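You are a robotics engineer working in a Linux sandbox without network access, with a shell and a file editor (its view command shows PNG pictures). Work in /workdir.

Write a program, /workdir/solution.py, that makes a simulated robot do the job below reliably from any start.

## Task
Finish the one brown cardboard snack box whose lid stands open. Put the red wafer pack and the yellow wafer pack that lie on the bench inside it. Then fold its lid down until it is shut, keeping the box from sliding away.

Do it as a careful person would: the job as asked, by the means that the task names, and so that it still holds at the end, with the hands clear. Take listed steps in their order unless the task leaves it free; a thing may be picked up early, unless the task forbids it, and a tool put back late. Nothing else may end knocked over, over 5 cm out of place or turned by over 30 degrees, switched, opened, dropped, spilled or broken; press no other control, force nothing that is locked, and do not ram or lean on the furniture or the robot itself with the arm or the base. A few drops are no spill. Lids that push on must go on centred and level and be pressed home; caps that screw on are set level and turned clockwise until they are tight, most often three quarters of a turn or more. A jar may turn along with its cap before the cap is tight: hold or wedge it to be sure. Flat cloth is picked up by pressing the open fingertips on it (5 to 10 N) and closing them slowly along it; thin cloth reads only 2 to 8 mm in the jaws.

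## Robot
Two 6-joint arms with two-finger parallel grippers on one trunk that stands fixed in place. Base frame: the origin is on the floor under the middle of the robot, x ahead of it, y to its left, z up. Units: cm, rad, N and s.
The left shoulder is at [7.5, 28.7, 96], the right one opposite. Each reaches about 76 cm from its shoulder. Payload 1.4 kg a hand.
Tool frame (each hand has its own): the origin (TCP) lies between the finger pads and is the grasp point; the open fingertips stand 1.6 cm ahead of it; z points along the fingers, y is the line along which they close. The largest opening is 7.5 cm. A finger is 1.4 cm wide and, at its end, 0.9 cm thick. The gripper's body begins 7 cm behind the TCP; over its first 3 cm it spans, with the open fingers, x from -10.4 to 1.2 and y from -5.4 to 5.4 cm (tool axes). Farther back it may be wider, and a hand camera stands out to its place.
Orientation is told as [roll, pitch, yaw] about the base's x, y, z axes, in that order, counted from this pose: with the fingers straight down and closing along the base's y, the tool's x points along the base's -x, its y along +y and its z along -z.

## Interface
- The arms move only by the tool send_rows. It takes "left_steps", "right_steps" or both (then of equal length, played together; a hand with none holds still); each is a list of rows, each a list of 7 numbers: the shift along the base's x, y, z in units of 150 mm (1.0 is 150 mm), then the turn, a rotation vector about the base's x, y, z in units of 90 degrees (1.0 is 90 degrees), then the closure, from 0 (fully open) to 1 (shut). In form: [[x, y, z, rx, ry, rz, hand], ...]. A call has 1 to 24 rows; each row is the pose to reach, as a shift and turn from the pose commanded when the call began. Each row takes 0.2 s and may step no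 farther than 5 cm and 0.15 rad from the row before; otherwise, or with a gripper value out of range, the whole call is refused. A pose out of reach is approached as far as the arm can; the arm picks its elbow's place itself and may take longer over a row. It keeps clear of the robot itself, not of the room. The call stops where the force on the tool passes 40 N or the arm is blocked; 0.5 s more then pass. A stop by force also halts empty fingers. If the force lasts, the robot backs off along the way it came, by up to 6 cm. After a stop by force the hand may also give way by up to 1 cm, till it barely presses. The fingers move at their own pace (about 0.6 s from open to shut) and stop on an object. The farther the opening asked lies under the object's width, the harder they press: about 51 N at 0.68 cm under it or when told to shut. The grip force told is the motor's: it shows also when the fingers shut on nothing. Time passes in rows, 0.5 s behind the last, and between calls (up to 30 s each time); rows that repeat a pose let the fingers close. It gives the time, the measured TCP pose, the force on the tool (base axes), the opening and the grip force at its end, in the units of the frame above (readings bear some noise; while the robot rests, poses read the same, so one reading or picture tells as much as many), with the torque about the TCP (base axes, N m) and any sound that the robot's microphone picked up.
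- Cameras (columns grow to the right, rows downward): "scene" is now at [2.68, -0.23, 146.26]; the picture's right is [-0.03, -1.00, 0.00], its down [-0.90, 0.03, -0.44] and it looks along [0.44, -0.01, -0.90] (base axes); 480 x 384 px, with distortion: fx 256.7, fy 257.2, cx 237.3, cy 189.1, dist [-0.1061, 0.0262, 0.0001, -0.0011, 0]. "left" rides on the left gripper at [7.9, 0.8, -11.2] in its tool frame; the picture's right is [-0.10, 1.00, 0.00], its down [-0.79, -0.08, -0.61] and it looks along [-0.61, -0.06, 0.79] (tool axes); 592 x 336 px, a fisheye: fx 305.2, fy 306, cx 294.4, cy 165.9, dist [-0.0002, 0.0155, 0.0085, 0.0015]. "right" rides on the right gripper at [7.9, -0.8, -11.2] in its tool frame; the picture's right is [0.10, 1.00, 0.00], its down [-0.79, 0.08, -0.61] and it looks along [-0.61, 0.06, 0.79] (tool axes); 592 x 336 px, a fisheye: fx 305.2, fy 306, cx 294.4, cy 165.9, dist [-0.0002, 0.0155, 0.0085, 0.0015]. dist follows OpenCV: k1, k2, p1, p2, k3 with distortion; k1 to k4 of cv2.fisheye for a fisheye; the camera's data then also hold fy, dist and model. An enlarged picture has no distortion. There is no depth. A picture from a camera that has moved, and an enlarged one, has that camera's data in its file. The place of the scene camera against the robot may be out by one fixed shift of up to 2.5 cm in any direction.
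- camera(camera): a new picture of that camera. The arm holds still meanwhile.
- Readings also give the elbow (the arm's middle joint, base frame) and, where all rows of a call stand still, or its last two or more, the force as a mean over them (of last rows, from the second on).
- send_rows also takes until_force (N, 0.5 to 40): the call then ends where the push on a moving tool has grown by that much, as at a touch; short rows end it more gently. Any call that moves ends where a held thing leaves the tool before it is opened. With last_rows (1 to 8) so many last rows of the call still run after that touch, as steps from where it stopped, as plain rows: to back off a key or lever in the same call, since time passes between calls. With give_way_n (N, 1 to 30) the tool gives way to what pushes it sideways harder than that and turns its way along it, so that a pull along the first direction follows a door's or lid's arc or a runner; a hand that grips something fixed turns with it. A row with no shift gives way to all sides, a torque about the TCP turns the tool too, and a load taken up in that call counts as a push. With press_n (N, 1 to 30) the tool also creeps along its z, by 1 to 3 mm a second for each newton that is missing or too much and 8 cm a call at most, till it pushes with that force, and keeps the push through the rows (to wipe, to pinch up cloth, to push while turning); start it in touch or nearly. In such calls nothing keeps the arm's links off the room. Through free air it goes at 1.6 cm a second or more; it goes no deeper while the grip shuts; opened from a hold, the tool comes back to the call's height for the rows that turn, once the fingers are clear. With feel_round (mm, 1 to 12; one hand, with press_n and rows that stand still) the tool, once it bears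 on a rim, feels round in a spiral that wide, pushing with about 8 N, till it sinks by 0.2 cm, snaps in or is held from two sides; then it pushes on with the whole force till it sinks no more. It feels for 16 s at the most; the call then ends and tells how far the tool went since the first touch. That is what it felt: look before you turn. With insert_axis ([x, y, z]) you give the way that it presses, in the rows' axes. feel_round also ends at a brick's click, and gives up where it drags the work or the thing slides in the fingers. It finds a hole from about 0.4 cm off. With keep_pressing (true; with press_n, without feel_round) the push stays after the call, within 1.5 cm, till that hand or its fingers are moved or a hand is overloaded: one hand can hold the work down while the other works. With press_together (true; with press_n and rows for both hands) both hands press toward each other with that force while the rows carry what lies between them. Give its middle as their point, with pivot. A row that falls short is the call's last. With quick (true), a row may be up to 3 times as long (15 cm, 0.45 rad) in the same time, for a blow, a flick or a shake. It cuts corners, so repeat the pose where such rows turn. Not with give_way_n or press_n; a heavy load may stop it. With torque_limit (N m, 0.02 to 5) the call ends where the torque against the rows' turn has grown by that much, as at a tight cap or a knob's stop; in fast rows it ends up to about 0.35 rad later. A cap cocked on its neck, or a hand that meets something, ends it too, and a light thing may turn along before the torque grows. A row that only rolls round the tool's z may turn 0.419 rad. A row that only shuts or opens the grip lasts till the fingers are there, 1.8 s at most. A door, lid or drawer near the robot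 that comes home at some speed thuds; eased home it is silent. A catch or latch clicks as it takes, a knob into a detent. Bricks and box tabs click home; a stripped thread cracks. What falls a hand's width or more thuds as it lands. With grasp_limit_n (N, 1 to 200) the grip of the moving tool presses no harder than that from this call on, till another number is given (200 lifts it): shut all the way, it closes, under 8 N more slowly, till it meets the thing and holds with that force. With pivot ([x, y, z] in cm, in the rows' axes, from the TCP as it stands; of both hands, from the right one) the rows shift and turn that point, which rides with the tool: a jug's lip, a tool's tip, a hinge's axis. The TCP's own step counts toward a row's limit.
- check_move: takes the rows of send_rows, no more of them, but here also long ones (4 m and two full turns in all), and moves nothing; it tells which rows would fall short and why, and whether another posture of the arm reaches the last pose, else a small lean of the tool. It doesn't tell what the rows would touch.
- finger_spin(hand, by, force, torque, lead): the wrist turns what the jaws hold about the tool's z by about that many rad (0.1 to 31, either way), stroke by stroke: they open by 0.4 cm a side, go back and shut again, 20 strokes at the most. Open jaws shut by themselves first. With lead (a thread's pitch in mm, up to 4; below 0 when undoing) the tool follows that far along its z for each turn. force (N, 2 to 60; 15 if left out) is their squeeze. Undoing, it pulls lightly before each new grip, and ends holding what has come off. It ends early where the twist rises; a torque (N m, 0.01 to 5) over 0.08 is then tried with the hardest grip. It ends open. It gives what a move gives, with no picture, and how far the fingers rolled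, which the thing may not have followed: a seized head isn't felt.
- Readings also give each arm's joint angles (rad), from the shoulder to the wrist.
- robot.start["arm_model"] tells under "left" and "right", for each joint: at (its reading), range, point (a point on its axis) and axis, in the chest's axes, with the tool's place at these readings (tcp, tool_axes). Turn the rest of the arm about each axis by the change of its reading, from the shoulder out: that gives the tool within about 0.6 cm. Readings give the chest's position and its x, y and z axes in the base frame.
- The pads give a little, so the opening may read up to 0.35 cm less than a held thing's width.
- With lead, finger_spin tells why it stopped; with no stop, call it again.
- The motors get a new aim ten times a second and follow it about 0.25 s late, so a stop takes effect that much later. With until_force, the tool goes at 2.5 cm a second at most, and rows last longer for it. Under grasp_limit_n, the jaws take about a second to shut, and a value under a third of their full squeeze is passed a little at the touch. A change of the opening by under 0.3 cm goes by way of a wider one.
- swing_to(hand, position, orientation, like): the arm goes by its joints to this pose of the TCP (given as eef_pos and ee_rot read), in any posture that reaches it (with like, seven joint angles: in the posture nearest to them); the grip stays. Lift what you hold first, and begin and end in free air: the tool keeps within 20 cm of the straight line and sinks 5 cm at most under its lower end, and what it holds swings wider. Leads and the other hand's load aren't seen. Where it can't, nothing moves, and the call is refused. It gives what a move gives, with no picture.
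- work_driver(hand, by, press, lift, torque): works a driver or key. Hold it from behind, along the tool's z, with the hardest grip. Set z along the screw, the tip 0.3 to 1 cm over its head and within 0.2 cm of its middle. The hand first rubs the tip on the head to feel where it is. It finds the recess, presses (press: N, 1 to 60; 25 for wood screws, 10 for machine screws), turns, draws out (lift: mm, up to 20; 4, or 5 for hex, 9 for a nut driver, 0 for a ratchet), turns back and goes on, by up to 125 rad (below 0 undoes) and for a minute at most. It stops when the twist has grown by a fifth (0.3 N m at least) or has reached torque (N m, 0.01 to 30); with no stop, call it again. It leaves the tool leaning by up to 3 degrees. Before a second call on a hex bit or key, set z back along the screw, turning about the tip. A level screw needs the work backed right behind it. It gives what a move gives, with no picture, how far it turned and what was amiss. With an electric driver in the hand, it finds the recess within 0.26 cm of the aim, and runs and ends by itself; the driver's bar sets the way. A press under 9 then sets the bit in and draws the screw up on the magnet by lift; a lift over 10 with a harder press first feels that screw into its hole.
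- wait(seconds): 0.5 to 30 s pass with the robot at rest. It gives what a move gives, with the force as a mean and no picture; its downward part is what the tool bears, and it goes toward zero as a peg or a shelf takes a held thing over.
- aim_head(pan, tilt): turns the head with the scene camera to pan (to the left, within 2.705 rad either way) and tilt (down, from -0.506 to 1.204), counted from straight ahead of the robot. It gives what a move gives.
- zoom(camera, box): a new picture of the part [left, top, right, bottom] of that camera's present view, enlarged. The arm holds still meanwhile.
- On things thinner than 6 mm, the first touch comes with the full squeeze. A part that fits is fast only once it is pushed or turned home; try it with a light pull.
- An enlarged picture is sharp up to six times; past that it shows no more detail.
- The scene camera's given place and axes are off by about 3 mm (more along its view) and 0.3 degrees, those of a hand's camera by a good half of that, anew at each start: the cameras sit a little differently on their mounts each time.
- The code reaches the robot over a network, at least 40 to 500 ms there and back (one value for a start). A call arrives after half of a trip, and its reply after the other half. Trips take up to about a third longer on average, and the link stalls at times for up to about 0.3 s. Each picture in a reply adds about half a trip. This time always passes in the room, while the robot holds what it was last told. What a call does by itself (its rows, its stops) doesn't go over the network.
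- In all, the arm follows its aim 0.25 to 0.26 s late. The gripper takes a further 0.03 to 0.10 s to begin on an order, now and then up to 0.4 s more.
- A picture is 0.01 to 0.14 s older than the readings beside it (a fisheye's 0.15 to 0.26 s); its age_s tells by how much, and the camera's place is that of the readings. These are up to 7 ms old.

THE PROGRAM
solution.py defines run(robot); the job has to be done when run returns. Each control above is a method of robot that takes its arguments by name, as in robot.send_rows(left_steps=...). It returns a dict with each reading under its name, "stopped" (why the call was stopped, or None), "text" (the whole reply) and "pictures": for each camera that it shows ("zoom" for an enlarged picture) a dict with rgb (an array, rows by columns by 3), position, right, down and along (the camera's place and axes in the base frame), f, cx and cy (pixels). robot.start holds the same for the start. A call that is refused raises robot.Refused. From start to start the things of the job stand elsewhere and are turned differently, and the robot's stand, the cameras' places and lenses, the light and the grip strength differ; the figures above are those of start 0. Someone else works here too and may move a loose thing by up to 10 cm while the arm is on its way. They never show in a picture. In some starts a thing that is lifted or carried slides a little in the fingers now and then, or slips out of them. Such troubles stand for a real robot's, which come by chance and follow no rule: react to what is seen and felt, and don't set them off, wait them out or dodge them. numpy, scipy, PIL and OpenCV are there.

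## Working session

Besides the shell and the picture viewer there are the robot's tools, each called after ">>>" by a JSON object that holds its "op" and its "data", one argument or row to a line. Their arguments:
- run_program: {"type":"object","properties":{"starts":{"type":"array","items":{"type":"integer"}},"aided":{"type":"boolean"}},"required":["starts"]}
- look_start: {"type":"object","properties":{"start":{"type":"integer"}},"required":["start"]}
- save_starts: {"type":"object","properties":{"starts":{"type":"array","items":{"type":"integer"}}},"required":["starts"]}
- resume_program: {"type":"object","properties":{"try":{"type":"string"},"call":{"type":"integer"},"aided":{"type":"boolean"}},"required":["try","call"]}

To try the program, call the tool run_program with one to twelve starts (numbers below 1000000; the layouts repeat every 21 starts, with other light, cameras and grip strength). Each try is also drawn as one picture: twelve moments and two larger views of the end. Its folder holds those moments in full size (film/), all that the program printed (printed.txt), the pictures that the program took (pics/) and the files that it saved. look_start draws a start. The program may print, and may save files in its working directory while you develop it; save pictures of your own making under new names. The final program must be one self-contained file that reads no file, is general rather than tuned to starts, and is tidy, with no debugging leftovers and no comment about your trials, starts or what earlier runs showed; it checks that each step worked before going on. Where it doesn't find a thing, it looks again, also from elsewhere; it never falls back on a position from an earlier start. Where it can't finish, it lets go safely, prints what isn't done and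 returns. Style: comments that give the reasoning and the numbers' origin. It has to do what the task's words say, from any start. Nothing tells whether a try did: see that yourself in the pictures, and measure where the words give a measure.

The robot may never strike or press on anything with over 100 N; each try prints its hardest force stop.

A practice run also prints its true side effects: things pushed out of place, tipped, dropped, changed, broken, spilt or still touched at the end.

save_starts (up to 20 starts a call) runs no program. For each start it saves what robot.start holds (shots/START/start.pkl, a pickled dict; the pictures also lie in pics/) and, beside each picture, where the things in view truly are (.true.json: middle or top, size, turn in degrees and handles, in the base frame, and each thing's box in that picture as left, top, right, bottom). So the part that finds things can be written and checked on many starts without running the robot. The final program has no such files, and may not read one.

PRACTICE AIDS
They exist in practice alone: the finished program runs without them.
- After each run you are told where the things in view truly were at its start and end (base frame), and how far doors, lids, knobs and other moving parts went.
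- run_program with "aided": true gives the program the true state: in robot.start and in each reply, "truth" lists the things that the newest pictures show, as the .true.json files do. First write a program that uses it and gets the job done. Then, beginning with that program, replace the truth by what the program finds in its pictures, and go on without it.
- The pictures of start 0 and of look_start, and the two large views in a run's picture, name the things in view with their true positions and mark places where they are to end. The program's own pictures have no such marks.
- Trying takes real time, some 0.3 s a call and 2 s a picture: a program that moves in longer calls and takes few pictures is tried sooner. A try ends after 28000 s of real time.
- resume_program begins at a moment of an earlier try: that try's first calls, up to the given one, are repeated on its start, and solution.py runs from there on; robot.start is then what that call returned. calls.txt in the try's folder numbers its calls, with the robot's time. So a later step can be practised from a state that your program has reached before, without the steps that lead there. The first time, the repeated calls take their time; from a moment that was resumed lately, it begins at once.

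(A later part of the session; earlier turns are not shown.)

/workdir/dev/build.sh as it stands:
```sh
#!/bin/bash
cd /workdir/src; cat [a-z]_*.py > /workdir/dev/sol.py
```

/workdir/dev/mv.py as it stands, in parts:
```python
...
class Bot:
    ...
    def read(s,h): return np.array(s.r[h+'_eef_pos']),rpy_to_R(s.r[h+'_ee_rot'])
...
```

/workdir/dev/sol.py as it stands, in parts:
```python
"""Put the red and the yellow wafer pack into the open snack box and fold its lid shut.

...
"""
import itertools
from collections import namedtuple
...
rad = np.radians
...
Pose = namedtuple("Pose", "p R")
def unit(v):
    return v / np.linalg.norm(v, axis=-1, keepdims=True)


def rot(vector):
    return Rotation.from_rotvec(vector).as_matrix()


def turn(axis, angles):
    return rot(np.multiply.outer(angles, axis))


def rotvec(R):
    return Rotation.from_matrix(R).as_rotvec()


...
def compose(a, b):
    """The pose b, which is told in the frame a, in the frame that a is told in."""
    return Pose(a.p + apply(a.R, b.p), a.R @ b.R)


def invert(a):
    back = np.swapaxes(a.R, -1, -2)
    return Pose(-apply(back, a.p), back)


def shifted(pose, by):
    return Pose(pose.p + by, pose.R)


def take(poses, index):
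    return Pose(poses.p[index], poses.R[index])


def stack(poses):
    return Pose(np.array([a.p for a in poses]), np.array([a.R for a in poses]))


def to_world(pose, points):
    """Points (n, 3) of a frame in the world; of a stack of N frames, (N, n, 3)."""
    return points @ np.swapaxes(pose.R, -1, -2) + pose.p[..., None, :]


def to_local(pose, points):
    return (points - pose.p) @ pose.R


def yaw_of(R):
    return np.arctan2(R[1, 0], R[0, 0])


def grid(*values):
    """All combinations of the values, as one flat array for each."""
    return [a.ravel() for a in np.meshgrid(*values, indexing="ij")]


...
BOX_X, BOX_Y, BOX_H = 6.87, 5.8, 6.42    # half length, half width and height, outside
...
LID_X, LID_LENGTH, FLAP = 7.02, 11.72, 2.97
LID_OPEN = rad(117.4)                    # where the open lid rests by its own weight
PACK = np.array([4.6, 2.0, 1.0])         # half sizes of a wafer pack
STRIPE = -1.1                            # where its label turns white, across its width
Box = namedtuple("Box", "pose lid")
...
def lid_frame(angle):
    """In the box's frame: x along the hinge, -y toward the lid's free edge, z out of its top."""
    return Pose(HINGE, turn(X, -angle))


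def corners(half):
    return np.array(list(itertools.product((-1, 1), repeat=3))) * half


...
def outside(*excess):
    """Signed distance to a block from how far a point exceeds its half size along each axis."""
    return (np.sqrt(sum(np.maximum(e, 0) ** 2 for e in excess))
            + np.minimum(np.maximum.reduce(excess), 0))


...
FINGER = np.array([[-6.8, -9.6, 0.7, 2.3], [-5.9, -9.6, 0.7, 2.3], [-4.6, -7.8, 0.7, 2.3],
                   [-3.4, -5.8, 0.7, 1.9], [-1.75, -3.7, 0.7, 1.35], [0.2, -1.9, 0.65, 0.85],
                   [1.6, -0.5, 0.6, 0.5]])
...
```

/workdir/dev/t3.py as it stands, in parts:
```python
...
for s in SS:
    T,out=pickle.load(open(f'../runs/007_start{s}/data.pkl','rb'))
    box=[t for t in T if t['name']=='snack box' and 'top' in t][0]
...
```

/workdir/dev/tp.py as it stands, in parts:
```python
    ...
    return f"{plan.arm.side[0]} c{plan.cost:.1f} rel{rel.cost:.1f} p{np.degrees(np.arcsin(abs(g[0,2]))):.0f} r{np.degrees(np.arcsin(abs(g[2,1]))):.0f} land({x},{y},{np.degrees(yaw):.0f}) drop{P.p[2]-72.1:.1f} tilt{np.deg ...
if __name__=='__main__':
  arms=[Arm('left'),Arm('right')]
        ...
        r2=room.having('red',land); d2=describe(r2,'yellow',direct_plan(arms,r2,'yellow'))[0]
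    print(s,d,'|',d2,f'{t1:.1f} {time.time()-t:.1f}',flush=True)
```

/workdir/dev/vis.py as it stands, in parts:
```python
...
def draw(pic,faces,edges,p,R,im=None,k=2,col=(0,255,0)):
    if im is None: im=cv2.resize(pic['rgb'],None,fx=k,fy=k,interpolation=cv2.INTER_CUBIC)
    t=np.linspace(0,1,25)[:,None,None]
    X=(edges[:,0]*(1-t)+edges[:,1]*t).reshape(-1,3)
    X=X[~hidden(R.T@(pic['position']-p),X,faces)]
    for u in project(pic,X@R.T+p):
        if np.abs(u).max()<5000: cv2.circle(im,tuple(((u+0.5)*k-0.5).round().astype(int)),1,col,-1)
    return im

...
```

```bash
cd /workdir/src; cat > b_vision.py <<'E'


# ---------------------------------------------------------------------------------- vision

# Where things are sought: the stretch of bench that the arms can work on.
WORK_LOW, WORK_HIGH = np.array([32.0, -54.0]), np.array([78.0, 44.0])
BENCH_GUESS = 72.0       # only starts the search; the box's size in the picture tells the height
GOOD_FIT = 0.47          # share of a model's edges found: right fits reach 0.6, wrong ones 0.4

Shape = namedtuple("Shape", "faces points tangents")
Fit = namedtuple("Fit", "score count pose")


def block_faces(half):
    """The faces at -x, +x, -y, +y, -z and +z, with their corners anticlockwise from outside."""
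    return corners(half)[[[0, 1, 3, 2], [4, 6, 7, 5], [0, 4, 5, 1], [2, 3, 7, 6], [0, 2, 6, 4], [1, 5, 7, 3]]]


def shape_of(faces, lines=(), step=0.5):
    """Faces, and points every so many cm along their edges and along further lines."""
    edges = {tuple(sorted((tuple(face[k - 1]), tuple(face[k])))) for face in faces for k in range(4)}
    points, tangents = [], []
    for a, b in np.array(sorted(edges) + list(lines)):
        count = int(np.linalg.norm(b - a) / step)
        points.append(a + np.outer((np.arange(count) + 0.5) / count, b - a))
        tangents.append(np.tile(unit(b - a), (count, 1)))
    return Shape(faces, np.concatenate(points), np.concatenate(tangents))


def lid_faces(angle):
    """The lid's top, its front flap and its two side flaps."""
    half = np.array([LID_X, LID_LENGTH / 2, FLAP / 2])
    return to_world(lid_frame(angle), block_faces(half)[[0, 1, 2, 5]] - half * [0, 1, 1])


def box_shape(lid):
    tray = block_faces(np.array([BOX_X, BOX_Y, BOX_H / 2]))[:5] + BOX_H / 2 * Z
    return shape_of(np.concatenate([tray, lid_faces(lid)]))


def face_patches(faces, step):
    """The middles of small patches that tile the faces, and their normals times their areas."""
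    middles, normals = [], []
    for corner, a, _, b in faces:
        counts = [max(2, round(np.linalg.norm(end - corner) / step)) for end in (a, b)]
        s, t = grid(*[(np.arange(n) + 0.5) / n for n in counts])
        middles.append(corner + np.outer(s, a - corner) + np.outer(t, b - corner))
        normals.append(np.tile(np.cross(a - corner, b - corner) / len(s), (len(s), 1)))
    return np.concatenate(middles), np.concatenate(normals)


PACK_SHAPE = shape_of(block_faces(PACK), [[(s * PACK[0], STRIPE, PACK[2]) for s in (-1, 1)]], 0.3)
PACK_PATCHES = face_patches(PACK_SHAPE.faces, 0.5)


def hidden(eye, points, faces):
    """Which of the points lie behind one of the faces."""
    corner, a, b = faces[:, 0], faces[:, 1] - faces[:, 0], faces[:, 3] - faces[:, 0]
    normals, rays = np.cross(a, b), points - eye
    t = ((corner - eye) * normals).sum(1) / (rays @ normals.T + 1e-9)
    hits = eye + t[..., None] * rays[:, None] - corner
    within = [np.abs((hits * e).sum(-1) / (e * e).sum(-1) - 0.5) < 0.5 for e in (a, b)]
    nearer = (t > 0) & ((1 - t) * np.linalg.norm(rays, axis=1)[:, None] > 0.15)
    return (nearer & within[0] & within[1]).any(1)


def camera_of(picture):
    axes = np.column_stack([picture[name] for name in ("right", "down", "along")])
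    return Pose(np.asarray(picture["position"], float), rot(rotvec(axes)))


class View:
    """An enlarged (so undistorted) picture, taken by a camera with the given pose in the room."""

    def __init__(self, picture, camera):
        self.camera, self.f = camera, picture["f"]
        self.centre = np.array([picture["cx"], picture["cy"]])
        # Logarithms make contrast and colour independent of the light; the 12 tames dark grain.
        logs = np.log(cv2.GaussianBlur(picture["rgb"].astype(np.float32), (0, 0), 0.9) + 12)
        self.redness, self.yellowness = logs[..., 0] - logs[..., 1], logs[..., 1] - logs[..., 2]
        self.tones = np.dstack([logs.mean(2), 1.5 * self.redness, 1.5 * self.yellowness])
        self.free = np.pad(np.ones(np.subtract(logs.shape[:2], 8), bool), 4)

    def project(self, points):
        local = to_local(self.camera, points)
        return self.centre + self.f * local[..., :2] / np.maximum(local[..., 2:], 0.5)

    def on_level(self, pixel, height):
        ray = self.camera.R @ np.append((pixel - self.centre) / self.f, 1)
        return self.camera.p + ray * (height - self.camera.p[2]) / min(ray[2], -1e-3)

    def lookup(self, image, pixels):
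        columns, rows = np.moveaxis(np.rint(pixels).astype(int), -1, 0)
        return image[rows.clip(0, image.shape[0] - 1), columns.clip(0, image.shape[1] - 1)]

    def without(self, solids):
        """The view less what some convex solids, each given by its corners, cover."""
        covered = np.zeros(self.free.shape, np.uint8)
        for solid in solids:
            if to_local(self.camera, solid)[:, 2].max() > 0.5:
                cv2.fillConvexPoly(covered, cv2.convexHull(np.rint(self.project(solid)).astype(np.int32)), 1)
        view = copy.copy(self)
        view.free = self.free & (cv2.dilate(covered, np.ones((7, 7), np.uint8)) == 0)
        return view

    def coloured(self, colour):
        """Limits lie halfway between (redness, yellowness) of the red pack (1.15, -0.4), the yellow
        one (0.13, 1.37), the orange mat (0.5, 0.48), card (0.12 to 0.24, 0.16 to 0.41) and grey."""
        if colour == "red":
            return (self.redness > 0.5) & (self.yellowness < 0.05) & self.free
        if colour == "yellow":
            return (self.yellowness > 0.85) & (self.redness < 0.4) & self.free
        r, y = (a - np.median(a) for a in (self.redness, self.yellowness))      # mostly grey bench
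        return (r > 0.04) & (r < 0.37) & (y > 0.06) & (y < 0.7) & self.free

    @functools.cached_property
    def edge_maps(self):
        """For each of eight directions, how clear an edge across it runs near each pixel."""
        dx, dy = cv2.Sobel(self.tones, -1, 1, 0) / 8, cv2.Sobel(self.tones, -1, 0, 1) / 8
        maps = []
        for c, s in ((np.cos(a), np.sin(a)) for a in np.arange(8) * np.pi / 8):
            slope = np.linalg.norm(dx * c + dy * s, axis=2) - np.linalg.norm(dy * c - dx * s, axis=2)
            strength = edge_strength(slope).astype(np.float32)
            maps.append(cv2.GaussianBlur(cv2.dilate(strength, np.ones((3, 3))), (0, 0), 2.0))
        return np.dstack(maps)

    def edges_in_sight(self, shape, pose):
        """The model's edge points that the picture can show, their pixels and normals there."""
        points = to_world(pose, shape.points)
        pixels = self.project(points)
        along = unit(self.project(points + 0.05 * shape.tangents @ pose.R.T) - pixels + 1e-9)
        seen = self.lookup(self.free, pixels) & (to_local(self.camera, points)[:, 2] > 2)
        seen &= ~hidden(to_local(pose, self.camera.p), shape.points, shape.faces)
        return points[seen], pixels[seen], (along[:, ::-1] * [-1, 1])[seen]

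    def edge_scores(self, shape, pose, shifts):
        """How well the model's edges lie on edges of the picture after each of some small shifts."""
        points, _, normals = self.edges_in_sight(shape, pose)
        direction = np.rint(np.arctan2(normals[:, 1], normals[:, 0]) * 8 / np.pi).astype(int) % 8
        pixels = self.project(points + shifts[:, None])
        found = self.lookup(self.edge_maps, pixels)[:, np.arange(len(points)), direction]
        return (found * self.lookup(self.free, pixels)).sum(1) / max(len(points), 20)

    def nearest_edges(self, pixels, normals, reach):
        """How many pixels along each normal the likeliest edge lies, and its strength."""
        steps = np.arange(-reach - 1.5, reach + 1.6, 0.5)
        spots = (pixels[:, None, None] + steps[:, None, None] * normals[:, None, None]
                 + np.linspace(-3, 3, 5)[:, None] * (normals[:, ::-1] * [1, -1])[:, None, None])
        tones = cv2.remap(self.tones, spots.reshape(len(pixels), -1, 2).astype(np.float32), None,
                          cv2.INTER_LINEAR, borderMode=cv2.BORDER_REPLICATE).reshape(*spots.shape[:3], 3)
        # A true edge has the same slope on five neighbouring normals; grain and print have not.
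        slopes = tones[:, 2:] - tones[:, :-2]
        mean = slopes.mean(2)
        slope = (np.linalg.norm(mean, axis=-1)
                 - 0.5 * np.linalg.norm(slopes - mean[:, :, None], axis=-1).mean(2))
        before, here, after = slope[:, :-2], slope[:, 1:-1], slope[:, 2:]
        strength = edge_strength(here) * ((here >= after) & (here > before))
        offset = steps[2:-2] + np.clip(0.25 * (after - before) / np.maximum(2 * here - after - before, 1e-6),
                                       -0.25, 0.25)
        best = np.arange(len(pixels)), (strength * np.exp(-0.5 * (offset / reach) ** 2)).argmax(1)
        return offset[best], strength[best]


def edge_strength(slope):
    """From 0 to 1; half at 2.5 % a pixel, the faint step between two faces of card."""
    slope = np.maximum(slope, 0)
    return slope / (slope + 0.025)


def fit_edges(view, shape, pose, spread, reaches, expected=None, pivot=None):
    """Move a model until its edges lie on those of the picture, sought ever fewer pixels away.

    spread: how far its shifts and its turns (about the pivot) are thought to stray from expected.
    """
    expected = expected or pose
    pivot = to_local(expected, expected.p if pivot is None else pivot)
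    doubt = np.diag(np.asarray(spread, float) ** -2)
    for reach in reaches:
        points, pixels, normals = view.edges_in_sight(shape, pose)
        if len(points) < 20:
            return Fit(0.0, len(points), pose)
        offsets, strength = view.nearest_edges(pixels, normals, reach)
        centre = to_world(pose, pivot)[0]
        by_shift = np.column_stack([((view.project(points + 0.01 * e) - pixels) * normals).sum(1) / 0.01
                                    for e in (X, Y, Z)])
        rates = np.hstack([by_shift, np.cross(points - centre, by_shift)])
        strayed = np.append(centre - to_world(expected, pivot)[0], rotvec(pose.R @ expected.R.T))
        step = np.zeros(6)
        for _ in range(4):                              # least squares that discount outliers
            weights = (strength / (1 + ((offsets - rates @ step) / (0.35 * reach)) ** 2) / (0.5 * reach)) ** 2
            step = np.linalg.solve((rates.T * weights) @ rates + doubt,
                                   (rates.T * weights) @ offsets - doubt @ strayed)
        R = rot(step[3:]) @ pose.R
        pose = Pose(centre + step[:3] - R @ pivot, R)
    return Fit(np.mean(strength * np.exp(-0.5 * (offsets - rates @ step) ** 2)), len(points), pose)


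def best_fit(fits):
    """A fit to few edge points is discounted: they are easily matched by chance."""
    return max(fits, key=lambda fit: fit.score * fit.count / (fit.count + 30))


def fit_nearby(view, shape, expected, span, spread, pivot=None):
    """Fit a model that may lie up to span cm across the line of sight from where it is expected."""
    ray = expected.p + 5 * Z - view.camera.p
    across = unit(np.cross(ray, view.camera.R[:, 1]))
    steps = np.linspace(-span, span, min(41, 1 + 2 * int(span * view.f / np.linalg.norm(ray) / 3 + 1)))
    a, b = grid(steps, steps)
    shifts = np.outer(a, across) + np.outer(b, np.cross(unit(ray), across))
    scores = view.edge_scores(shape, expected, shifts).astype(np.float32).reshape(len(steps), -1)
    peaks = np.flatnonzero(scores >= cv2.dilate(scores, np.ones((5, 5))))
    peaks = peaks[np.argsort(-scores.ravel()[peaks])[:4]]
    return best_fit([fit_edges(view, shape, shifted(expected, shifts[k]), spread,
                               (16, 12, 10, 7, 5, 3, 3, 2, 2), expected, pivot) for k in peaks])


# How a thing may stray as the head camera sees it: it stands level, and the camera's axes are good
# to 0.3 degrees.  The bench's height is open until the box is found.
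BOX_SPREAD = (3, 3, 5, 0.006, 0.006, 0.2)


def search_box(view, lid, bench):
    """The likeliest pose of a box with its lid at this angle, anywhere on the bench, or None."""
    shape, card = box_shape(lid), view.coloured("card") | view.coloured("red") | view.coloured("yellow")
    x, y = grid(*[np.arange(low, high) for low, high in zip(WORK_LOW, WORK_HIGH)])
    places = np.column_stack([x, y, 0 * x + bench])
    places = places[view.lookup(card, view.project(places + BOX_H / 2 * Z))]
    if not len(places):
        return None
    skin, guesses = face_patches(shape.faces, 3.5)[0], []
    for R in turn(Z, rad(np.arange(0, 360, 10))):
        on_card = view.lookup(card, view.project(places[:, None] + skin @ R.T)).mean(1)
        # Other card lies about too, so the edges decide among the places that are all on card.
        for k in np.argsort(-on_card)[:12]:
            pose = Pose(places[k], R)
            guesses.append((on_card[k] + view.edge_scores(shape, pose, np.zeros((1, 3)))[0], pose))
    guesses.sort(key=lambda guess: -guess[0])
    return best_fit([fit_edges(view, shape, pose, BOX_SPREAD, (6, 4, 3, 2, 2)) for _, pose in guesses[:10]])


def measure_lid(view, pose):
    """The angle at which the lid's edges match the picture best, and how well they do."""
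    def score(angle):
        shape = shape_of(lid_faces(angle))._replace(faces=box_shape(angle).faces)
        _, pixels, normals = view.edges_in_sight(shape, pose)
        if len(pixels) < 20:
            return 0.0
        offsets, strength = view.nearest_edges(pixels, normals, 3)
        return np.mean(strength * np.exp(-0.5 * (offsets / 1.5) ** 2))

    return max((score(angle), angle) for angle in rad(np.arange(-1, 126.0)))[::-1]


def pack_blobs(view, colour, distance):
    """Masks of the patches of a pack's colour, with the white print filled in, largest first."""
    cm = view.f / distance
    closed = cv2.morphologyEx(view.coloured(colour).astype(np.uint8), cv2.MORPH_CLOSE,
                              cv2.getStructuringElement(cv2.MORPH_ELLIPSE, (2 * int(0.6 * cm) + 1,) * 2))
    _, labels, stats, _ = cv2.connectedComponentsWithStats(closed)
    areas = stats[1:, cv2.CC_STAT_AREA]
    return [(labels == 1 + k) & view.free for k in np.argsort(-areas)[:6] if areas[k] > 1.5 * cm**2]


def overlap(view, blob, poses):
    """For poses of a pack: the area that its picture shares with the blob, over that of both."""
    middles, normals = PACK_PATCHES
    points = to_world(poses, middles)
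    facing = ((view.camera.p - points) * (normals @ np.swapaxes(poses.R, -1, -2))).sum(-1)
    depth = np.maximum(to_local(view.camera, points)[..., 2], 2)
    pixels = view.project(points)
    inside = view.lookup(blob, pixels)
    white = (middles[:, 1] < STRIPE) & (normals[:, 2] != 0)
    areas = np.maximum(facing, 0) * view.f**2 / depth**3 * view.lookup(view.free, pixels) * (inside | ~white)
    shared = np.minimum((areas * inside).sum(-1), blob.sum())
    return shared / (areas.sum(-1) + blob.sum() - shared)


def climb(score, start, steps):
    """Pattern search: step to the best neighbour, and halve the steps where none is better."""
    pattern = np.array(list(itertools.product((0, -1, 1), repeat=len(steps))))
    steps, halved = np.asarray(steps, float), 0
    for _ in range(20):
        scores = score(start + pattern * steps)
        best = scores.argmax()
        start = start + pattern[best] * steps
        if best == 0:
            steps, halved = steps / 2, halved + 1
            if halved == 4:
                break
    return start


def fit_pack(view, blob, poses_of, families, steps, spread):
    """The best pose of a pack for a blob, or None if no pack would look like it.

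    poses_of turns rows of numbers into poses.  The best row of each family is improved, first by
    its outline and then by its edges.
    """
    def score(rows):
        return overlap(view, blob, poses_of(rows))

    fits = []
    for rows in families:
        start = poses_of(climb(score, rows[score(rows).argmax()], steps)[None])
        fit = fit_edges(view, PACK_SHAPE, take(start, 0), spread, (6, 4, 3, 2, 2))
        shared = overlap(view, blob, stack([fit.pose]))[0]
        fits.append(fit._replace(score=shared * (0.6 + 0.6 * fit.score)))
    fit = max(fits, key=lambda fit: fit.score)
    return fit if fit.score > 0.55 else None


def find_pack(view, colour, box, sure=True):
    """A pack lying flat or on its edge on the bench or in the box, or None.

    Unless the camera's pose is sure, its height and tilt are found along with the pack's pose.
    """
    bench = box.pose.p[2]
    above_packs = box_shape(box.lid).faces[[0, 1, 2, 3, 5, 6, 7, 8]]
    above_packs[..., 2] = np.maximum(above_packs[..., 2], 2 * PACK[2])
    view = view.without(to_world(box.pose, above_packs))
    rise, tilt = (0.15, 0.01) if sure else (1.0, 0.05)
    fits = []
    for blob in pack_blobs(view, colour, 1.3 * (view.camera.p[2] - bench)):
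        middle = view.on_level(np.argwhere(blob).mean(0)[::-1], bench + 1.5)[:2]
        if (middle < WORK_LOW).any() or (middle > WORK_HIGH).any():
            continue
        for roll, height in ((0, PACK[2]), (90, PACK[1]), (-90, PACK[1])):
            def poses_of(rows):
                return Pose(rows[:, :3], turn(Z, rows[:, 3]) @ turn(X, rad(roll)))

            families = [np.column_stack(grid(middle[0] + [-2, 0, 2], middle[1] + [-2, 0, 2], [bench + height],
                                             rad(np.arange(first, first + 180, 15))))
                        for first in ((0, 180) if roll == 0 else (0,))]
            fit = fit_pack(view, blob, poses_of, families, (1, 1, 0 if sure else 0.4, 0.13),
                           (1, 1, rise, tilt, tilt, 0.1))
            if fit:
                fits.append(fit._replace(score=fit.score - 0.05 * (roll != 0)))
    return max(fits, key=lambda fit: fit.score, default=None)


def find_held(view, colour, tool, expected):
    """The pack between the jaws, where it can only slide and swing along their faces, or None."""
    def poses_of(rows):
        local = compose(invert(tool), expected)
        return compose(tool, Pose(local.p + rows[:, :3], turn(Y, rows[:, 3]) @ local.R))

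    blobs = pack_blobs(view, colour, 12.0)
    rows = np.column_stack(grid(np.arange(-3, 3.1), [0], np.arange(-1, 2.1), rad(np.arange(-60, 61, 10))))
    unmoved = np.zeros((1, 4))
    return blobs and fit_pack(view, blobs[0], poses_of, [unmoved, rows], (0.5, 0.2, 0.5, 0.1),
                              (0.5, 0.5, 0.5, 0.1, 0.1, 0.1)) or None


def hand_solids(tool, width):
    """Convex pieces of the fingers and the palm, which stand in the hand camera's picture."""
    solids = []
    for s in (-1, 1):
        rings = [[(x, s * (width / 2 + t), z) for x in (low, high) for t in (0, thick)]
                 for z, low, high, thick in FINGER]
        solids += [a + b for a, b in zip(rings, rings[1:])]
    solids.append(list(itertools.product((-9.6, 0.9), (-5, 5), (-5.7, -8.5))))
    return to_world(tool, np.array(solids))
E
sed -i 's/^import itertools/import copy\nimport functools\nimport itertools/' a_geometry.py
cd ../dev; ./build.sh; cat > tv.py <<'E'
from sol import *
import pickle,time,sys
np.set_printoptions(precision=2,suppress=True,linewidth=200)
def draw(view,pic,shape,pose,im=None,col=(0,255,0)):
    im=pic['rgb'].copy() if im is None else im
    for u in view.edges_in_sight(shape,pose)[1]: cv2.circle(im,tuple(np.rint(u).astype(int)),1,col,-1)
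    return im
def yawerr(R,deg,m=360): return (np.degrees(yaw_of(R))-deg+m/2)%m-m/2
if __name__=='__main__':
  for s in (1,2,3,5,6,9,12,14,16,17,18,19):
    T,out=pickle.load(open(f'../runs/007_start{s}/data.pkl','rb'))
    b=[t for t in T if t['name']=='snack box' and 'top' in t][0]; p=np.array(b['top'])-[0,0,.1]
    packs=sorted([t for t in T if t['name']=='wafer pack'],key=lambda t:-t['centre'][1])
    V=lambda pic:View(pic,camera_of(pic))
    t=time.time(); wide=V(out[1][1]); f=search_box(wide,LID_OPEN,BENCH_GUESS); t1=time.time()-t
    v=V(out[2][1]); g=fit_nearby(v,box_shape(LID_OPEN),f.pose,1.5,BOX_SPREAD)
    a,sc=measure_lid(v,g.pose); t2=time.time()-t
    off=g.pose.p-p
    print(s,f'wide {f.score:.2f}',f.pose.p-p,f'close {g.score:.2f}',off,f'{yawerr(g.pose.R,b["yaw"]):.1f} lid {np.degrees(a):.0f} {sc:.2f} t {t1:.1f} {t2:.1f}')
    box=Box(g.pose,LID_OPEN)
    for c,tp,o in zip(('yellow','red'),packs,out[3:5]):
        t=time.time(); r=''
        for vv in (wide,V(o[1])):
            f=find_pack(vv,c,box)
            r+=f' | {f.score:.2f} {f.count} {f.pose.p-tp["centre"]-off} {yawerr(f.pose.R,tp["yaw"]):.1f} up{f.pose.R[2,2]:.2f}' if f else ' | None'
        print('   ',c,r,f'{time.time()-t:.1f}')
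E
python3 tv.py
```

```text
1 wide 0.75 [ 1.14 -0.59  0.03] close 0.72 [ 0.94 -0.68  0.26] -0.4 lid 117 0.73 t 1.9 3.4
    yellow  | None | None 2.0
    red  | None | 0.66 177 [0.14 0.25 0.03] -0.2 up1.00 1.2
2 wide 0.72 [-1.77 -0.91  1.45] close 0.61 [-1.8  -0.92  1.48] 0.4 lid 117 0.63 t 1.8 3.2
    yellow  | None | None 1.1
    red  | None | 0.76 177 [ 0.01 -0.06 -0.15] -0.5 up1.00 1.2
3 wide 0.77 [1.69 0.   0.63] close 0.78 [ 1.47 -0.03  0.87] -1.0 lid 117 0.77 t 1.7 3.1
    yellow  | None | 0.74 177 [ 0.22  0.2  -0.06] -0.5 up1.00 1.0
    red  | 0.59 177 [-0.3  -0.14 -0.04] -1.3 up1.00 | 0.96 177 [-0.41 -0.1  -0.06] -0.9 up1.00 1.1
5 wide 0.76 [ 1.49 -1.11  1.01] close 0.75 [ 1.38 -1.19  1.1 ] -0.4 lid 117 0.77 t 1.7 3.1
    yellow  | None | None 1.2
    red  | 0.57 177 [ 0.47 -0.15 -0.02] -0.7 up1.00 | 1.00 177 [ 0.2  -0.16  0.  ] 0.3 up1.00 1.2
6 wide 0.75 [ 1.5  -0.21  0.4 ] close 0.72 [ 1.29 -0.28  0.65] -0.5 lid 117 0.75 t 1.6 3.0
    yellow  | None | None 1.2
    red  | None | 0.94 177 [ 0.03 -0.17 -0.1 ] -0.0 up1.00 1.0
9 wide 0.73 [0.93 0.62 1.52] close 0.72 [0.82 0.55 1.59] 0.3 lid 117 0.74 t 1.3 2.6
    yellow  | None | None 1.7
    red  | None | 0.74 177 [ 0.06 -0.22 -0.09] -0.0 up1.00 1.8
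12 wide 0.79 [1.32 1.64 1.24] close 0.77 [1.22 1.62 1.3 ] 0.3 lid 117 0.76 t 1.5 2.7
    yellow  | None | 0.68 177 [ 0.01  0.11 -0.1 ] 0.2 up1.00 1.3
    red  | None | 0.96 141 [-0.01 -0.14 -0.13] -0.1 up1.00 1.1
14 wide 0.71 [0.8  0.72 1.3 ] close 0.69 [0.62 0.64 1.5 ] 0.3 lid 117 0.72 t 1.9 3.1
    yellow  | None | None 1.2
    red  | None | 0.91 177 [ 0.04 -0.07 -0.09] 0.1 up1.00 1.2
16 wide 0.76 [-0.61  1.2   0.61] close 0.77 [-0.78  1.12  0.77] 0.4 lid 117 0.77 t 1.8 3.2
    yellow  | None | 0.67 80 [-0.1   0.14 -0.03] 0.2 up1.00 0.6
    red  | None | 0.78 177 [ 0.23 -0.12 -0.1 ] 0.3 up1.00 1.0
17 wide 0.78 [ 1.14 -0.86  1.44] close 0.76 [ 1.   -0.91  1.56] 0.4 lid 117 0.76 t 1.8 3.1
    yellow  | None | 0.59 158 [0.01 0.07 0.01] -0.2 up1.00 1.2
    red  | None | 0.89 141 [-0.07 -0.08 -0.01] -0.1 up1.00 1.1
18 wide 0.66 [ 1.24 -1.26  1.51] close 0.61 [ 1.11 -1.31  1.68] -179.7 lid -1 0.67 t 1.5 2.9
    yellow  | None | None 1.1
    red  | None | 0.94 177 [-0.   -0.15 -0.04] 0.1 up1.00 1.0
19 wide 0.73 [-0.18  1.57  0.88] close 0.67 [-0.24  1.54  0.94] 0.0 lid 117 0.69 t 1.7 3.2
    yellow  | None | 0.59 177 [ 0.97 -0.28 -0.01] 0.0 up1.00 1.1
    red  | None | 0.93 177 [ 0.09  0.02 -0.11] -0.2 up1.00 1.2
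```

```bash
cd /workdir/dev; cat > tv2.py <<'E'
from tv import *
rows=[]
for s in (1,6,18):
    T,out=pickle.load(open(f'../runs/007_start{s}/data.pkl','rb'))
    r=[]
    for c,o in zip(('yellow','red'),out[3:5]):
        v=View(o[1],camera_of(o[1])); im=o[1]['rgb'].copy()
        m=v.coloured(c); B=pack_blobs(v,c,100)
        im2=im.copy()
        for b in B: im2[b]=(0,0,255)
        im2[m]=(0,255,0)
        r+=[im[80:300,130:350],im2[80:300,130:350]]
    rows.append(np.hstack(r))
cv2.imwrite('../pics/a.png',np.vstack(rows)[...,::-1])
E
python3 tv2.py
```

```text
(no output)
```

View /workdir/pics/a.png

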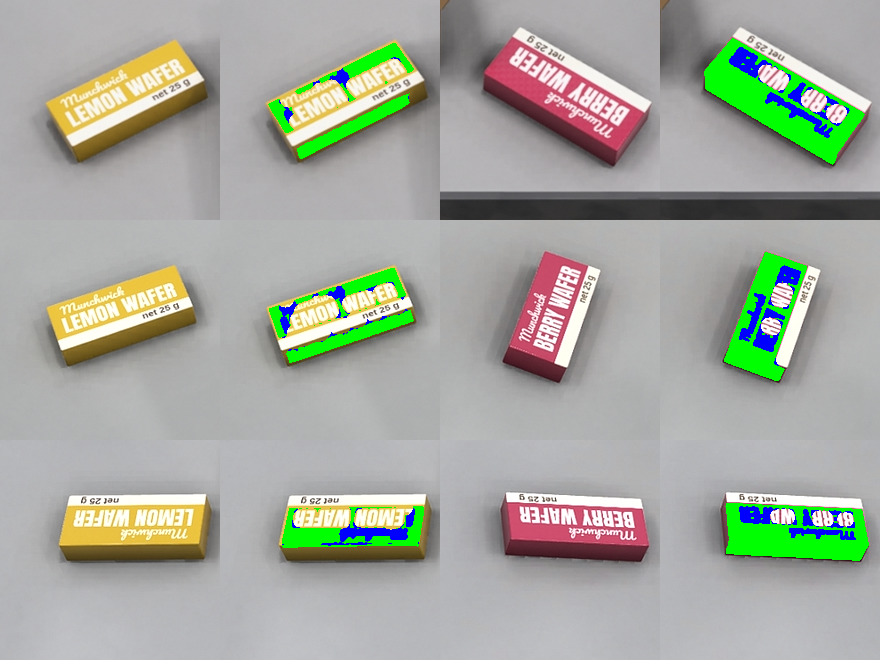

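```bash
cd /workdir/src; python3 - <<'E'
s=open('b_vision.py').read()
a=s.index('    def coloured(self, colour):'); b=s.index('    @functools.cached_property')
s=s[:a]+'''    def coloured(self, colour):
        """By (redness, yellowness): the red pack has (1.15, -0.4), the yellow one (0.13, 1.37), the
        orange mat (0.5, 0.48), card (0.12 to 0.24, 0.16 to 0.41).  Print and glare pale a colour
        but keep its hue."""
        r, y = self.redness, self.yellowness
        if colour == "red":
            return (r > 0.25) & (y < 0.05 - 0.1 * r) & self.free
        if colour == "yellow":
            return (y > 0.35) & (r < 0.05 + 0.2 * y) & (r > -0.1) & self.free
        r, y = r - np.median(r), y - np.median(y)       # most of a wide view is grey bench
        return (r > 0.04) & (r < 0.37) & (y > 0.06) & (y < 0.7) & self.free

'''+s[b:]
a=s.index('def pack_blobs'); b=s.index('def overlap')
s=s[:a]+'''def pack_blobs(view, colour, distance):
    """Masks of the patches of a pack's colour, largest first, with its white print filled in."""
    cm = view.f / distance
    mask = cv2.morphologyEx(view.coloured(colour).astype(np.uint8), cv2.MORPH_OPEN, np.ones((2, 2)))
    near = cv2.distanceTransform(1 - mask, cv2.DIST_L2, 3) < 0.8 * cm
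    labels = cv2.connectedComponents(near.astype(np.uint8))[1] * mask
    areas, blobs = np.bincount(labels.ravel())[1:], []
    for k in np.argsort(-areas)[:6]:
        if areas[k] > 1.5 * cm**2:
            hull = cv2.convexHull(cv2.findNonZero((labels == 1 + k).astype(np.uint8)))
            blobs.append((cv2.fillConvexPoly(np.zeros_like(mask), hull, 1) > 0) & view.free)
    return blobs


'''+s[b:]
open('b_vision.py','w').write(s)
E
cd ../dev; ./build.sh; python3 tv2.py; python3 tv.py
```

```text
1 wide 0.75 [ 1.14 -0.59  0.03] close 0.72 [ 0.94 -0.68  0.26] -0.4 lid 117 0.73 t 1.8 3.2
    yellow  | 0.62 177 [-0.02  0.04  0.01] -0.7 up1.00 | 0.88 177 [-0.11  0.03 -0.01] 0.5 up1.00 1.2
    red  | 0.93 177 [ 0.16 -0.02 -0.03] -0.3 up1.00 | 1.01 177 [-0.04 -0.05 -0.02] -0.0 up1.00 1.0
2 wide 0.72 [-1.77 -0.91  1.45] close 0.61 [-1.8  -0.92  1.48] 0.4 lid 117 0.63 t 1.8 3.1
    yellow  | 0.86 158 [0.14 0.04 0.01] 0.1 up1.00 | 1.01 158 [ 0.08 -0.03 -0.07] 0.2 up1.00 1.0
    red  | 1.00 177 [-0.03  0.07 -0.02] -0.7 up1.00 | 0.97 177 [ 0.03 -0.07 -0.18] -0.3 up1.00 1.4
3 wide 0.77 [1.69 0.   0.63] close 0.78 [ 1.47 -0.03  0.87] -1.0 lid 117 0.77 t 1.4 2.4
    yellow  | 0.99 177 [0.25 0.26 0.  ] -1.6 up1.00 | 0.99 177 [ 0.23  0.2  -0.06] -0.5 up1.00 1.0
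    red  | 1.01 177 [-0.31 -0.14 -0.04] -1.0 up1.00 | 1.00 177 [-0.41 -0.1  -0.05] -0.9 up1.00 1.1
5 wide 0.76 [ 1.49 -1.11  1.01] close 0.75 [ 1.38 -1.19  1.1 ] -0.4 lid 117 0.77 t 1.8 3.2
    yellow  | 0.78 177 [ 0.17  0.31 -0.02] 0.1 up1.00 | 0.86 177 [ 0.02  0.05 -0.06] 0.4 up1.00 1.1
    red  | 0.89 177 [ 0.46 -0.14 -0.02] -0.0 up1.00 | 0.97 177 [ 0.2  -0.16  0.01] 0.3 up1.00 1.0
6 wide 0.75 [ 1.5  -0.21  0.4 ] close 0.72 [ 1.29 -0.28  0.65] -0.5 lid 117 0.75 t 1.3 2.4
    yellow  | 0.95 158 [0.09 0.17 0.02] -0.9 up1.00 | 0.97 158 [ 0.02  0.08 -0.02] -0.0 up1.00 1.0
    red  | 1.07 177 [ 0.07 -0.09  0.02] -0.5 up1.00 | 1.10 177 [ 0.03 -0.17 -0.1 ] -0.0 up1.00 1.1
9 wide 0.73 [0.93 0.62 1.52] close 0.72 [0.82 0.55 1.59] 0.3 lid 117 0.74 t 1.4 2.7
    yellow  | 0.89 177 [ 0.24  0.04 -0.01] -2.1 up1.00 | 0.91 177 [ 0.01 -0.   -0.06] -0.5 up1.00 1.1
    red  | 0.93 177 [ 0.43  0.08 -0.01] -172.6 up1.00 | 1.05 177 [ 0.06 -0.21 -0.09] -0.0 up1.00 1.1
12 wide 0.79 [1.32 1.64 1.24] close 0.77 [1.22 1.62 1.3 ] 0.3 lid 117 0.76 t 1.6 3.0
    yellow  | 0.82 177 [ 0.    0.23 -0.01] 0.2 up1.00 | 0.93 177 [ 0.01  0.11 -0.1 ] 0.2 up1.00 1.1
    red  | 0.93 141 [-0.03 -0.01  0.  ] -0.4 up1.00 | 1.05 141 [-0.01 -0.14 -0.13] -0.1 up1.00 1.0
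14 wide 0.71 [0.8  0.72 1.3 ] close 0.69 [0.62 0.64 1.5 ] 0.3 lid 117 0.72 t 1.8 3.2
    yellow  | 0.86 164 [ 0.17  0.03 -0.02] -0.6 up1.00 | 0.99 177 [ 0.04 -0.   -0.09] 0.1 up1.00 1.0
    red  | 0.85 177 [ 0.1   0.06 -0.04] 0.3 up1.00 | 1.05 177 [ 0.04 -0.07 -0.09] 0.1 up1.00 0.9
16 wide 0.76 [-0.61  1.2   0.61] close 0.77 [-0.78  1.12  0.77] 0.4 lid 117 0.77 t 1.5 2.8
    yellow  | 0.63 71 [-0.59 -0.69  0.01] 23.1 up1.00 | 1.01 80 [-0.1   0.14 -0.03] 0.1 up1.00 1.0
    red  | 1.00 177 [ 0.27 -0.08 -0.01] -0.2 up1.00 | 1.05 177 [ 0.23 -0.12 -0.09] 0.2 up1.00 1.0
17 wide 0.78 [ 1.14 -0.86  1.44] close 0.76 [ 1.   -0.91  1.56] 0.4 lid 117 0.76 t 1.5 2.6
    yellow  | 0.87 177 [0.2  0.15 0.  ] -1.3 up1.00 | 1.02 158 [0.01 0.07 0.01] -0.2 up1.00 1.0
    red  | 1.01 141 [ 0.15 -0.05 -0.  ] -0.2 up1.00 | 1.08 141 [-0.07 -0.08 -0.01] -0.1 up1.00 1.0
18 wide 0.66 [ 1.24 -1.26  1.51] close 0.61 [ 1.11 -1.31  1.68] -179.7 lid -1 0.67 t 1.5 2.8
    yellow  | 0.98 177 [ 0.04  0.07 -0.01] -0.8 up1.00 | 0.99 177 [-0.05 -0.07 -0.08] -0.5 up1.00 0.9
    red  | 0.93 177 [ 0.19 -0.08 -0.03] -0.1 up1.00 | 0.98 177 [-0.   -0.15 -0.04] 0.1 up1.00 0.9
19 wide 0.73 [-0.18  1.57  0.88] close 0.67 [-0.24  1.54  0.94] 0.0 lid 117 0.69 t 1.3 2.4
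    yellow  | 0.94 177 [ 0.07  0.26 -0.02] 0.1 up1.00 | 0.92 177 [ 0.    0.18 -0.07] 0.2 up1.00 1.0
    red  | 0.93 148 [ 0.06  0.12 -0.  ] -0.5 up1.00 | 0.87 177 [-0.06 -0.23 -0.  ] 0.3 up1.00 1.0
```

View /workdir/pics/a.png

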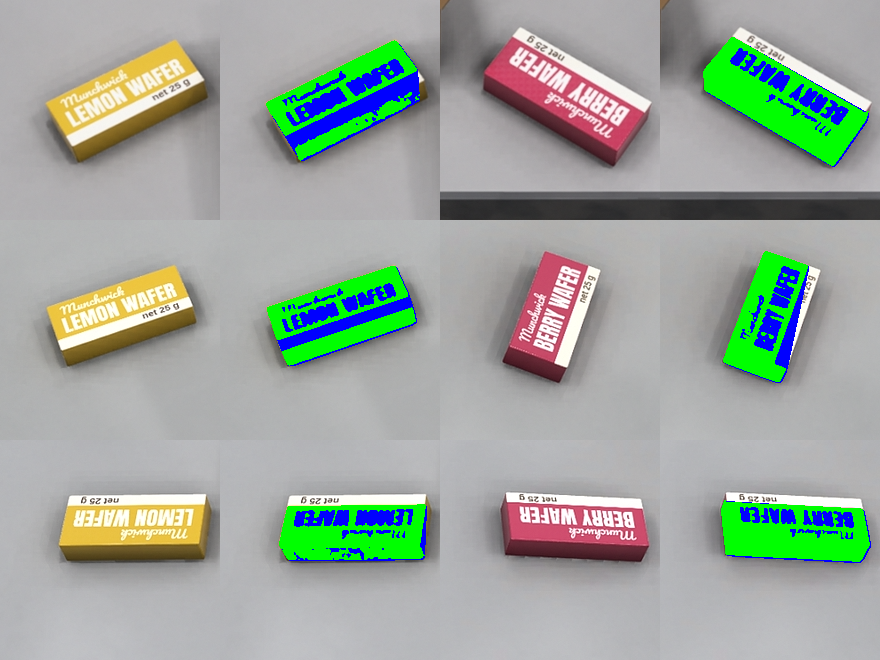

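```bash
cd /workdir/dev; cat > tv3.py <<'E'
from tv import *
acc={k:[] for k in ('yellow','red','box')}
for s in (1,2,3,5,6,9,12,14,16,17,19):
    T,out=pickle.load(open(f'../runs/007_start{s}/data.pkl','rb'))
    V=lambda pic:View(pic,camera_of(pic))
    f=search_box(V(out[1][1]),LID_OPEN,BENCH_GUESS); v=V(out[2][1]); g=fit_nearby(v,box_shape(LID_OPEN),f.pose,1.5,BOX_SPREAD); box=Box(g.pose,LID_OPEN)
    def add(k,v,faces):
        m=cv2.erode((v.free&~v.without(faces).free).astype(np.uint8),np.ones((11,11)))>0
        acc[k].append(np.c_[v.redness[m],v.yellowness[m]])
    add('box',v,to_world(g.pose,box_shape(LID_OPEN).faces))
    for c,o in zip(('yellow','red'),out[3:5]):
        v=V(o[1]); f=find_pack(v,c,box); add(c,v,to_world(f.pose,PACK_SHAPE.faces))
im=np.zeros((600,600,3),np.uint8)
for k,col in (('box',0),('yellow',1),('red',2)):
    a=np.concatenate(acc[k]); H=np.histogram2d(-a[:,1],a[:,0],bins=600,range=[[-2.4,0.6],[-0.5,2.5]])[0]
    im[...,col]=np.clip(np.log1p(H)*70,0,255)
    sel=np.hypot(*a.T)>0.3
    print(k,np.percentile(np.degrees(np.arctan2(a[sel,1],a[sel,0])),[0.5,2,10,50,90,98,99.5]),np.percentile(np.hypot(*a.T),[2,10,50,90,98,99.9]))
cv2.line(im,(100,0),(100,600),(90,90,90)); cv2.line(im,(0,480),(600,480),(90,90,90))
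cv2.imwrite('../pics/a.png',im)
E
python3 tv3.py
```

```text
box [49.88 51.17 52.91 55.91 58.86 60.17 60.76] [0.13 0.15 0.23 0.39 0.42 0.44]
yellow [67.28 70.2  74.34 78.07 80.85 81.72 82.45] [0.02 0.08 0.65 1.04 1.16 1.35]
red [-21.93 -21.59 -19.91 -16.11 -11.16  -6.29  -2.42] [0.01 0.05 0.59 1.01 1.11 1.14]
```

View /workdir/pics/a.png

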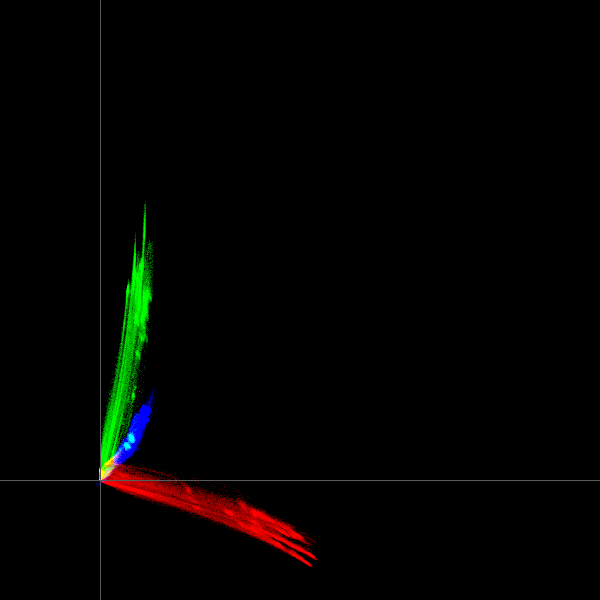

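```bash
cd /workdir/src; python3 - <<'E'
s=open('b_vision.py').read()
a=s.index('    def coloured(self, colour):'); b=s.index('    @functools.cached_property')
s=s[:a]+'''    def coloured(self, colour):
        """The limits lie between the (redness, yellowness) measured on the red pack (1.0, -0.3), the
        yellow one (0.2, 1.0), the orange mat (0.5, 0.5) and card (0.12 to 0.25, 0.16 to 0.45).  Print
        and glare pale a colour toward (0, 0)."""
        r, y = self.redness, self.yellowness
        return self.free & {"red": (r > 0.25) & (y < 0.1),
                            "yellow": (y > np.clip(0.2 + 2.5 * r, 0.35, 0.65)) & (r > -0.1) & (r < 0.42),
                            "card": (r > 0.04) & (r < 0.37) & (y > 0.06) & (y < 0.65)}[colour]

'''+s[b:]
s=s.replace('''        self.redness, self.yellowness = logs[..., 0] - logs[..., 1], logs[..., 1] - logs[..., 2]
''','''        hues = logs[..., :2] - logs[..., 1:]
        grey = hues[np.linalg.norm(hues, axis=2) < 0.15]       # the bench tells the colour cast
        self.redness, self.yellowness = np.moveaxis(hues - (np.median(grey, 0) if len(grey) else 0), 2, 0)
''')
open('b_vision.py','w').write(s)
E
cd ../dev; ./build.sh; cat > tv4.py <<'E'
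from tv import *
ims=[]
for s in (18,14):
    T,out=pickle.load(open(f'../runs/007_start{s}/data.pkl','rb'))
    b=[t for t in T if t['name']=='snack box' and 'top' in t][0]; p=np.array(b['top'])-[0,0,.1]
    V=lambda pic:View(pic,camera_of(pic))
    w=V(out[1][1]); f=search_box(w,LID_OPEN,BENCH_GUESS); sh=box_shape(LID_OPEN)
    g=fit_edges(w,sh,Pose(f.pose.p,turn(Z,rad(b['yaw']))),BOX_SPREAD,(6,4,3,2,2))
    print(f.score,f.count,g.score,g.count)
    im=out[1][1]['rgb'].copy(); im[w.coloured('card')]=(0,0,255)
    ims.append(np.hstack([draw(w,out[1][1],sh,f.pose),im]))
cv2.imwrite('../pics/a.png',np.vstack(ims)[...,::-1])
E
python3 tv4.py
```

```text
0.6610214328774896 320 0.7134574630440922 434
0.7118279001085328 429 0.7108710036836866 429
```

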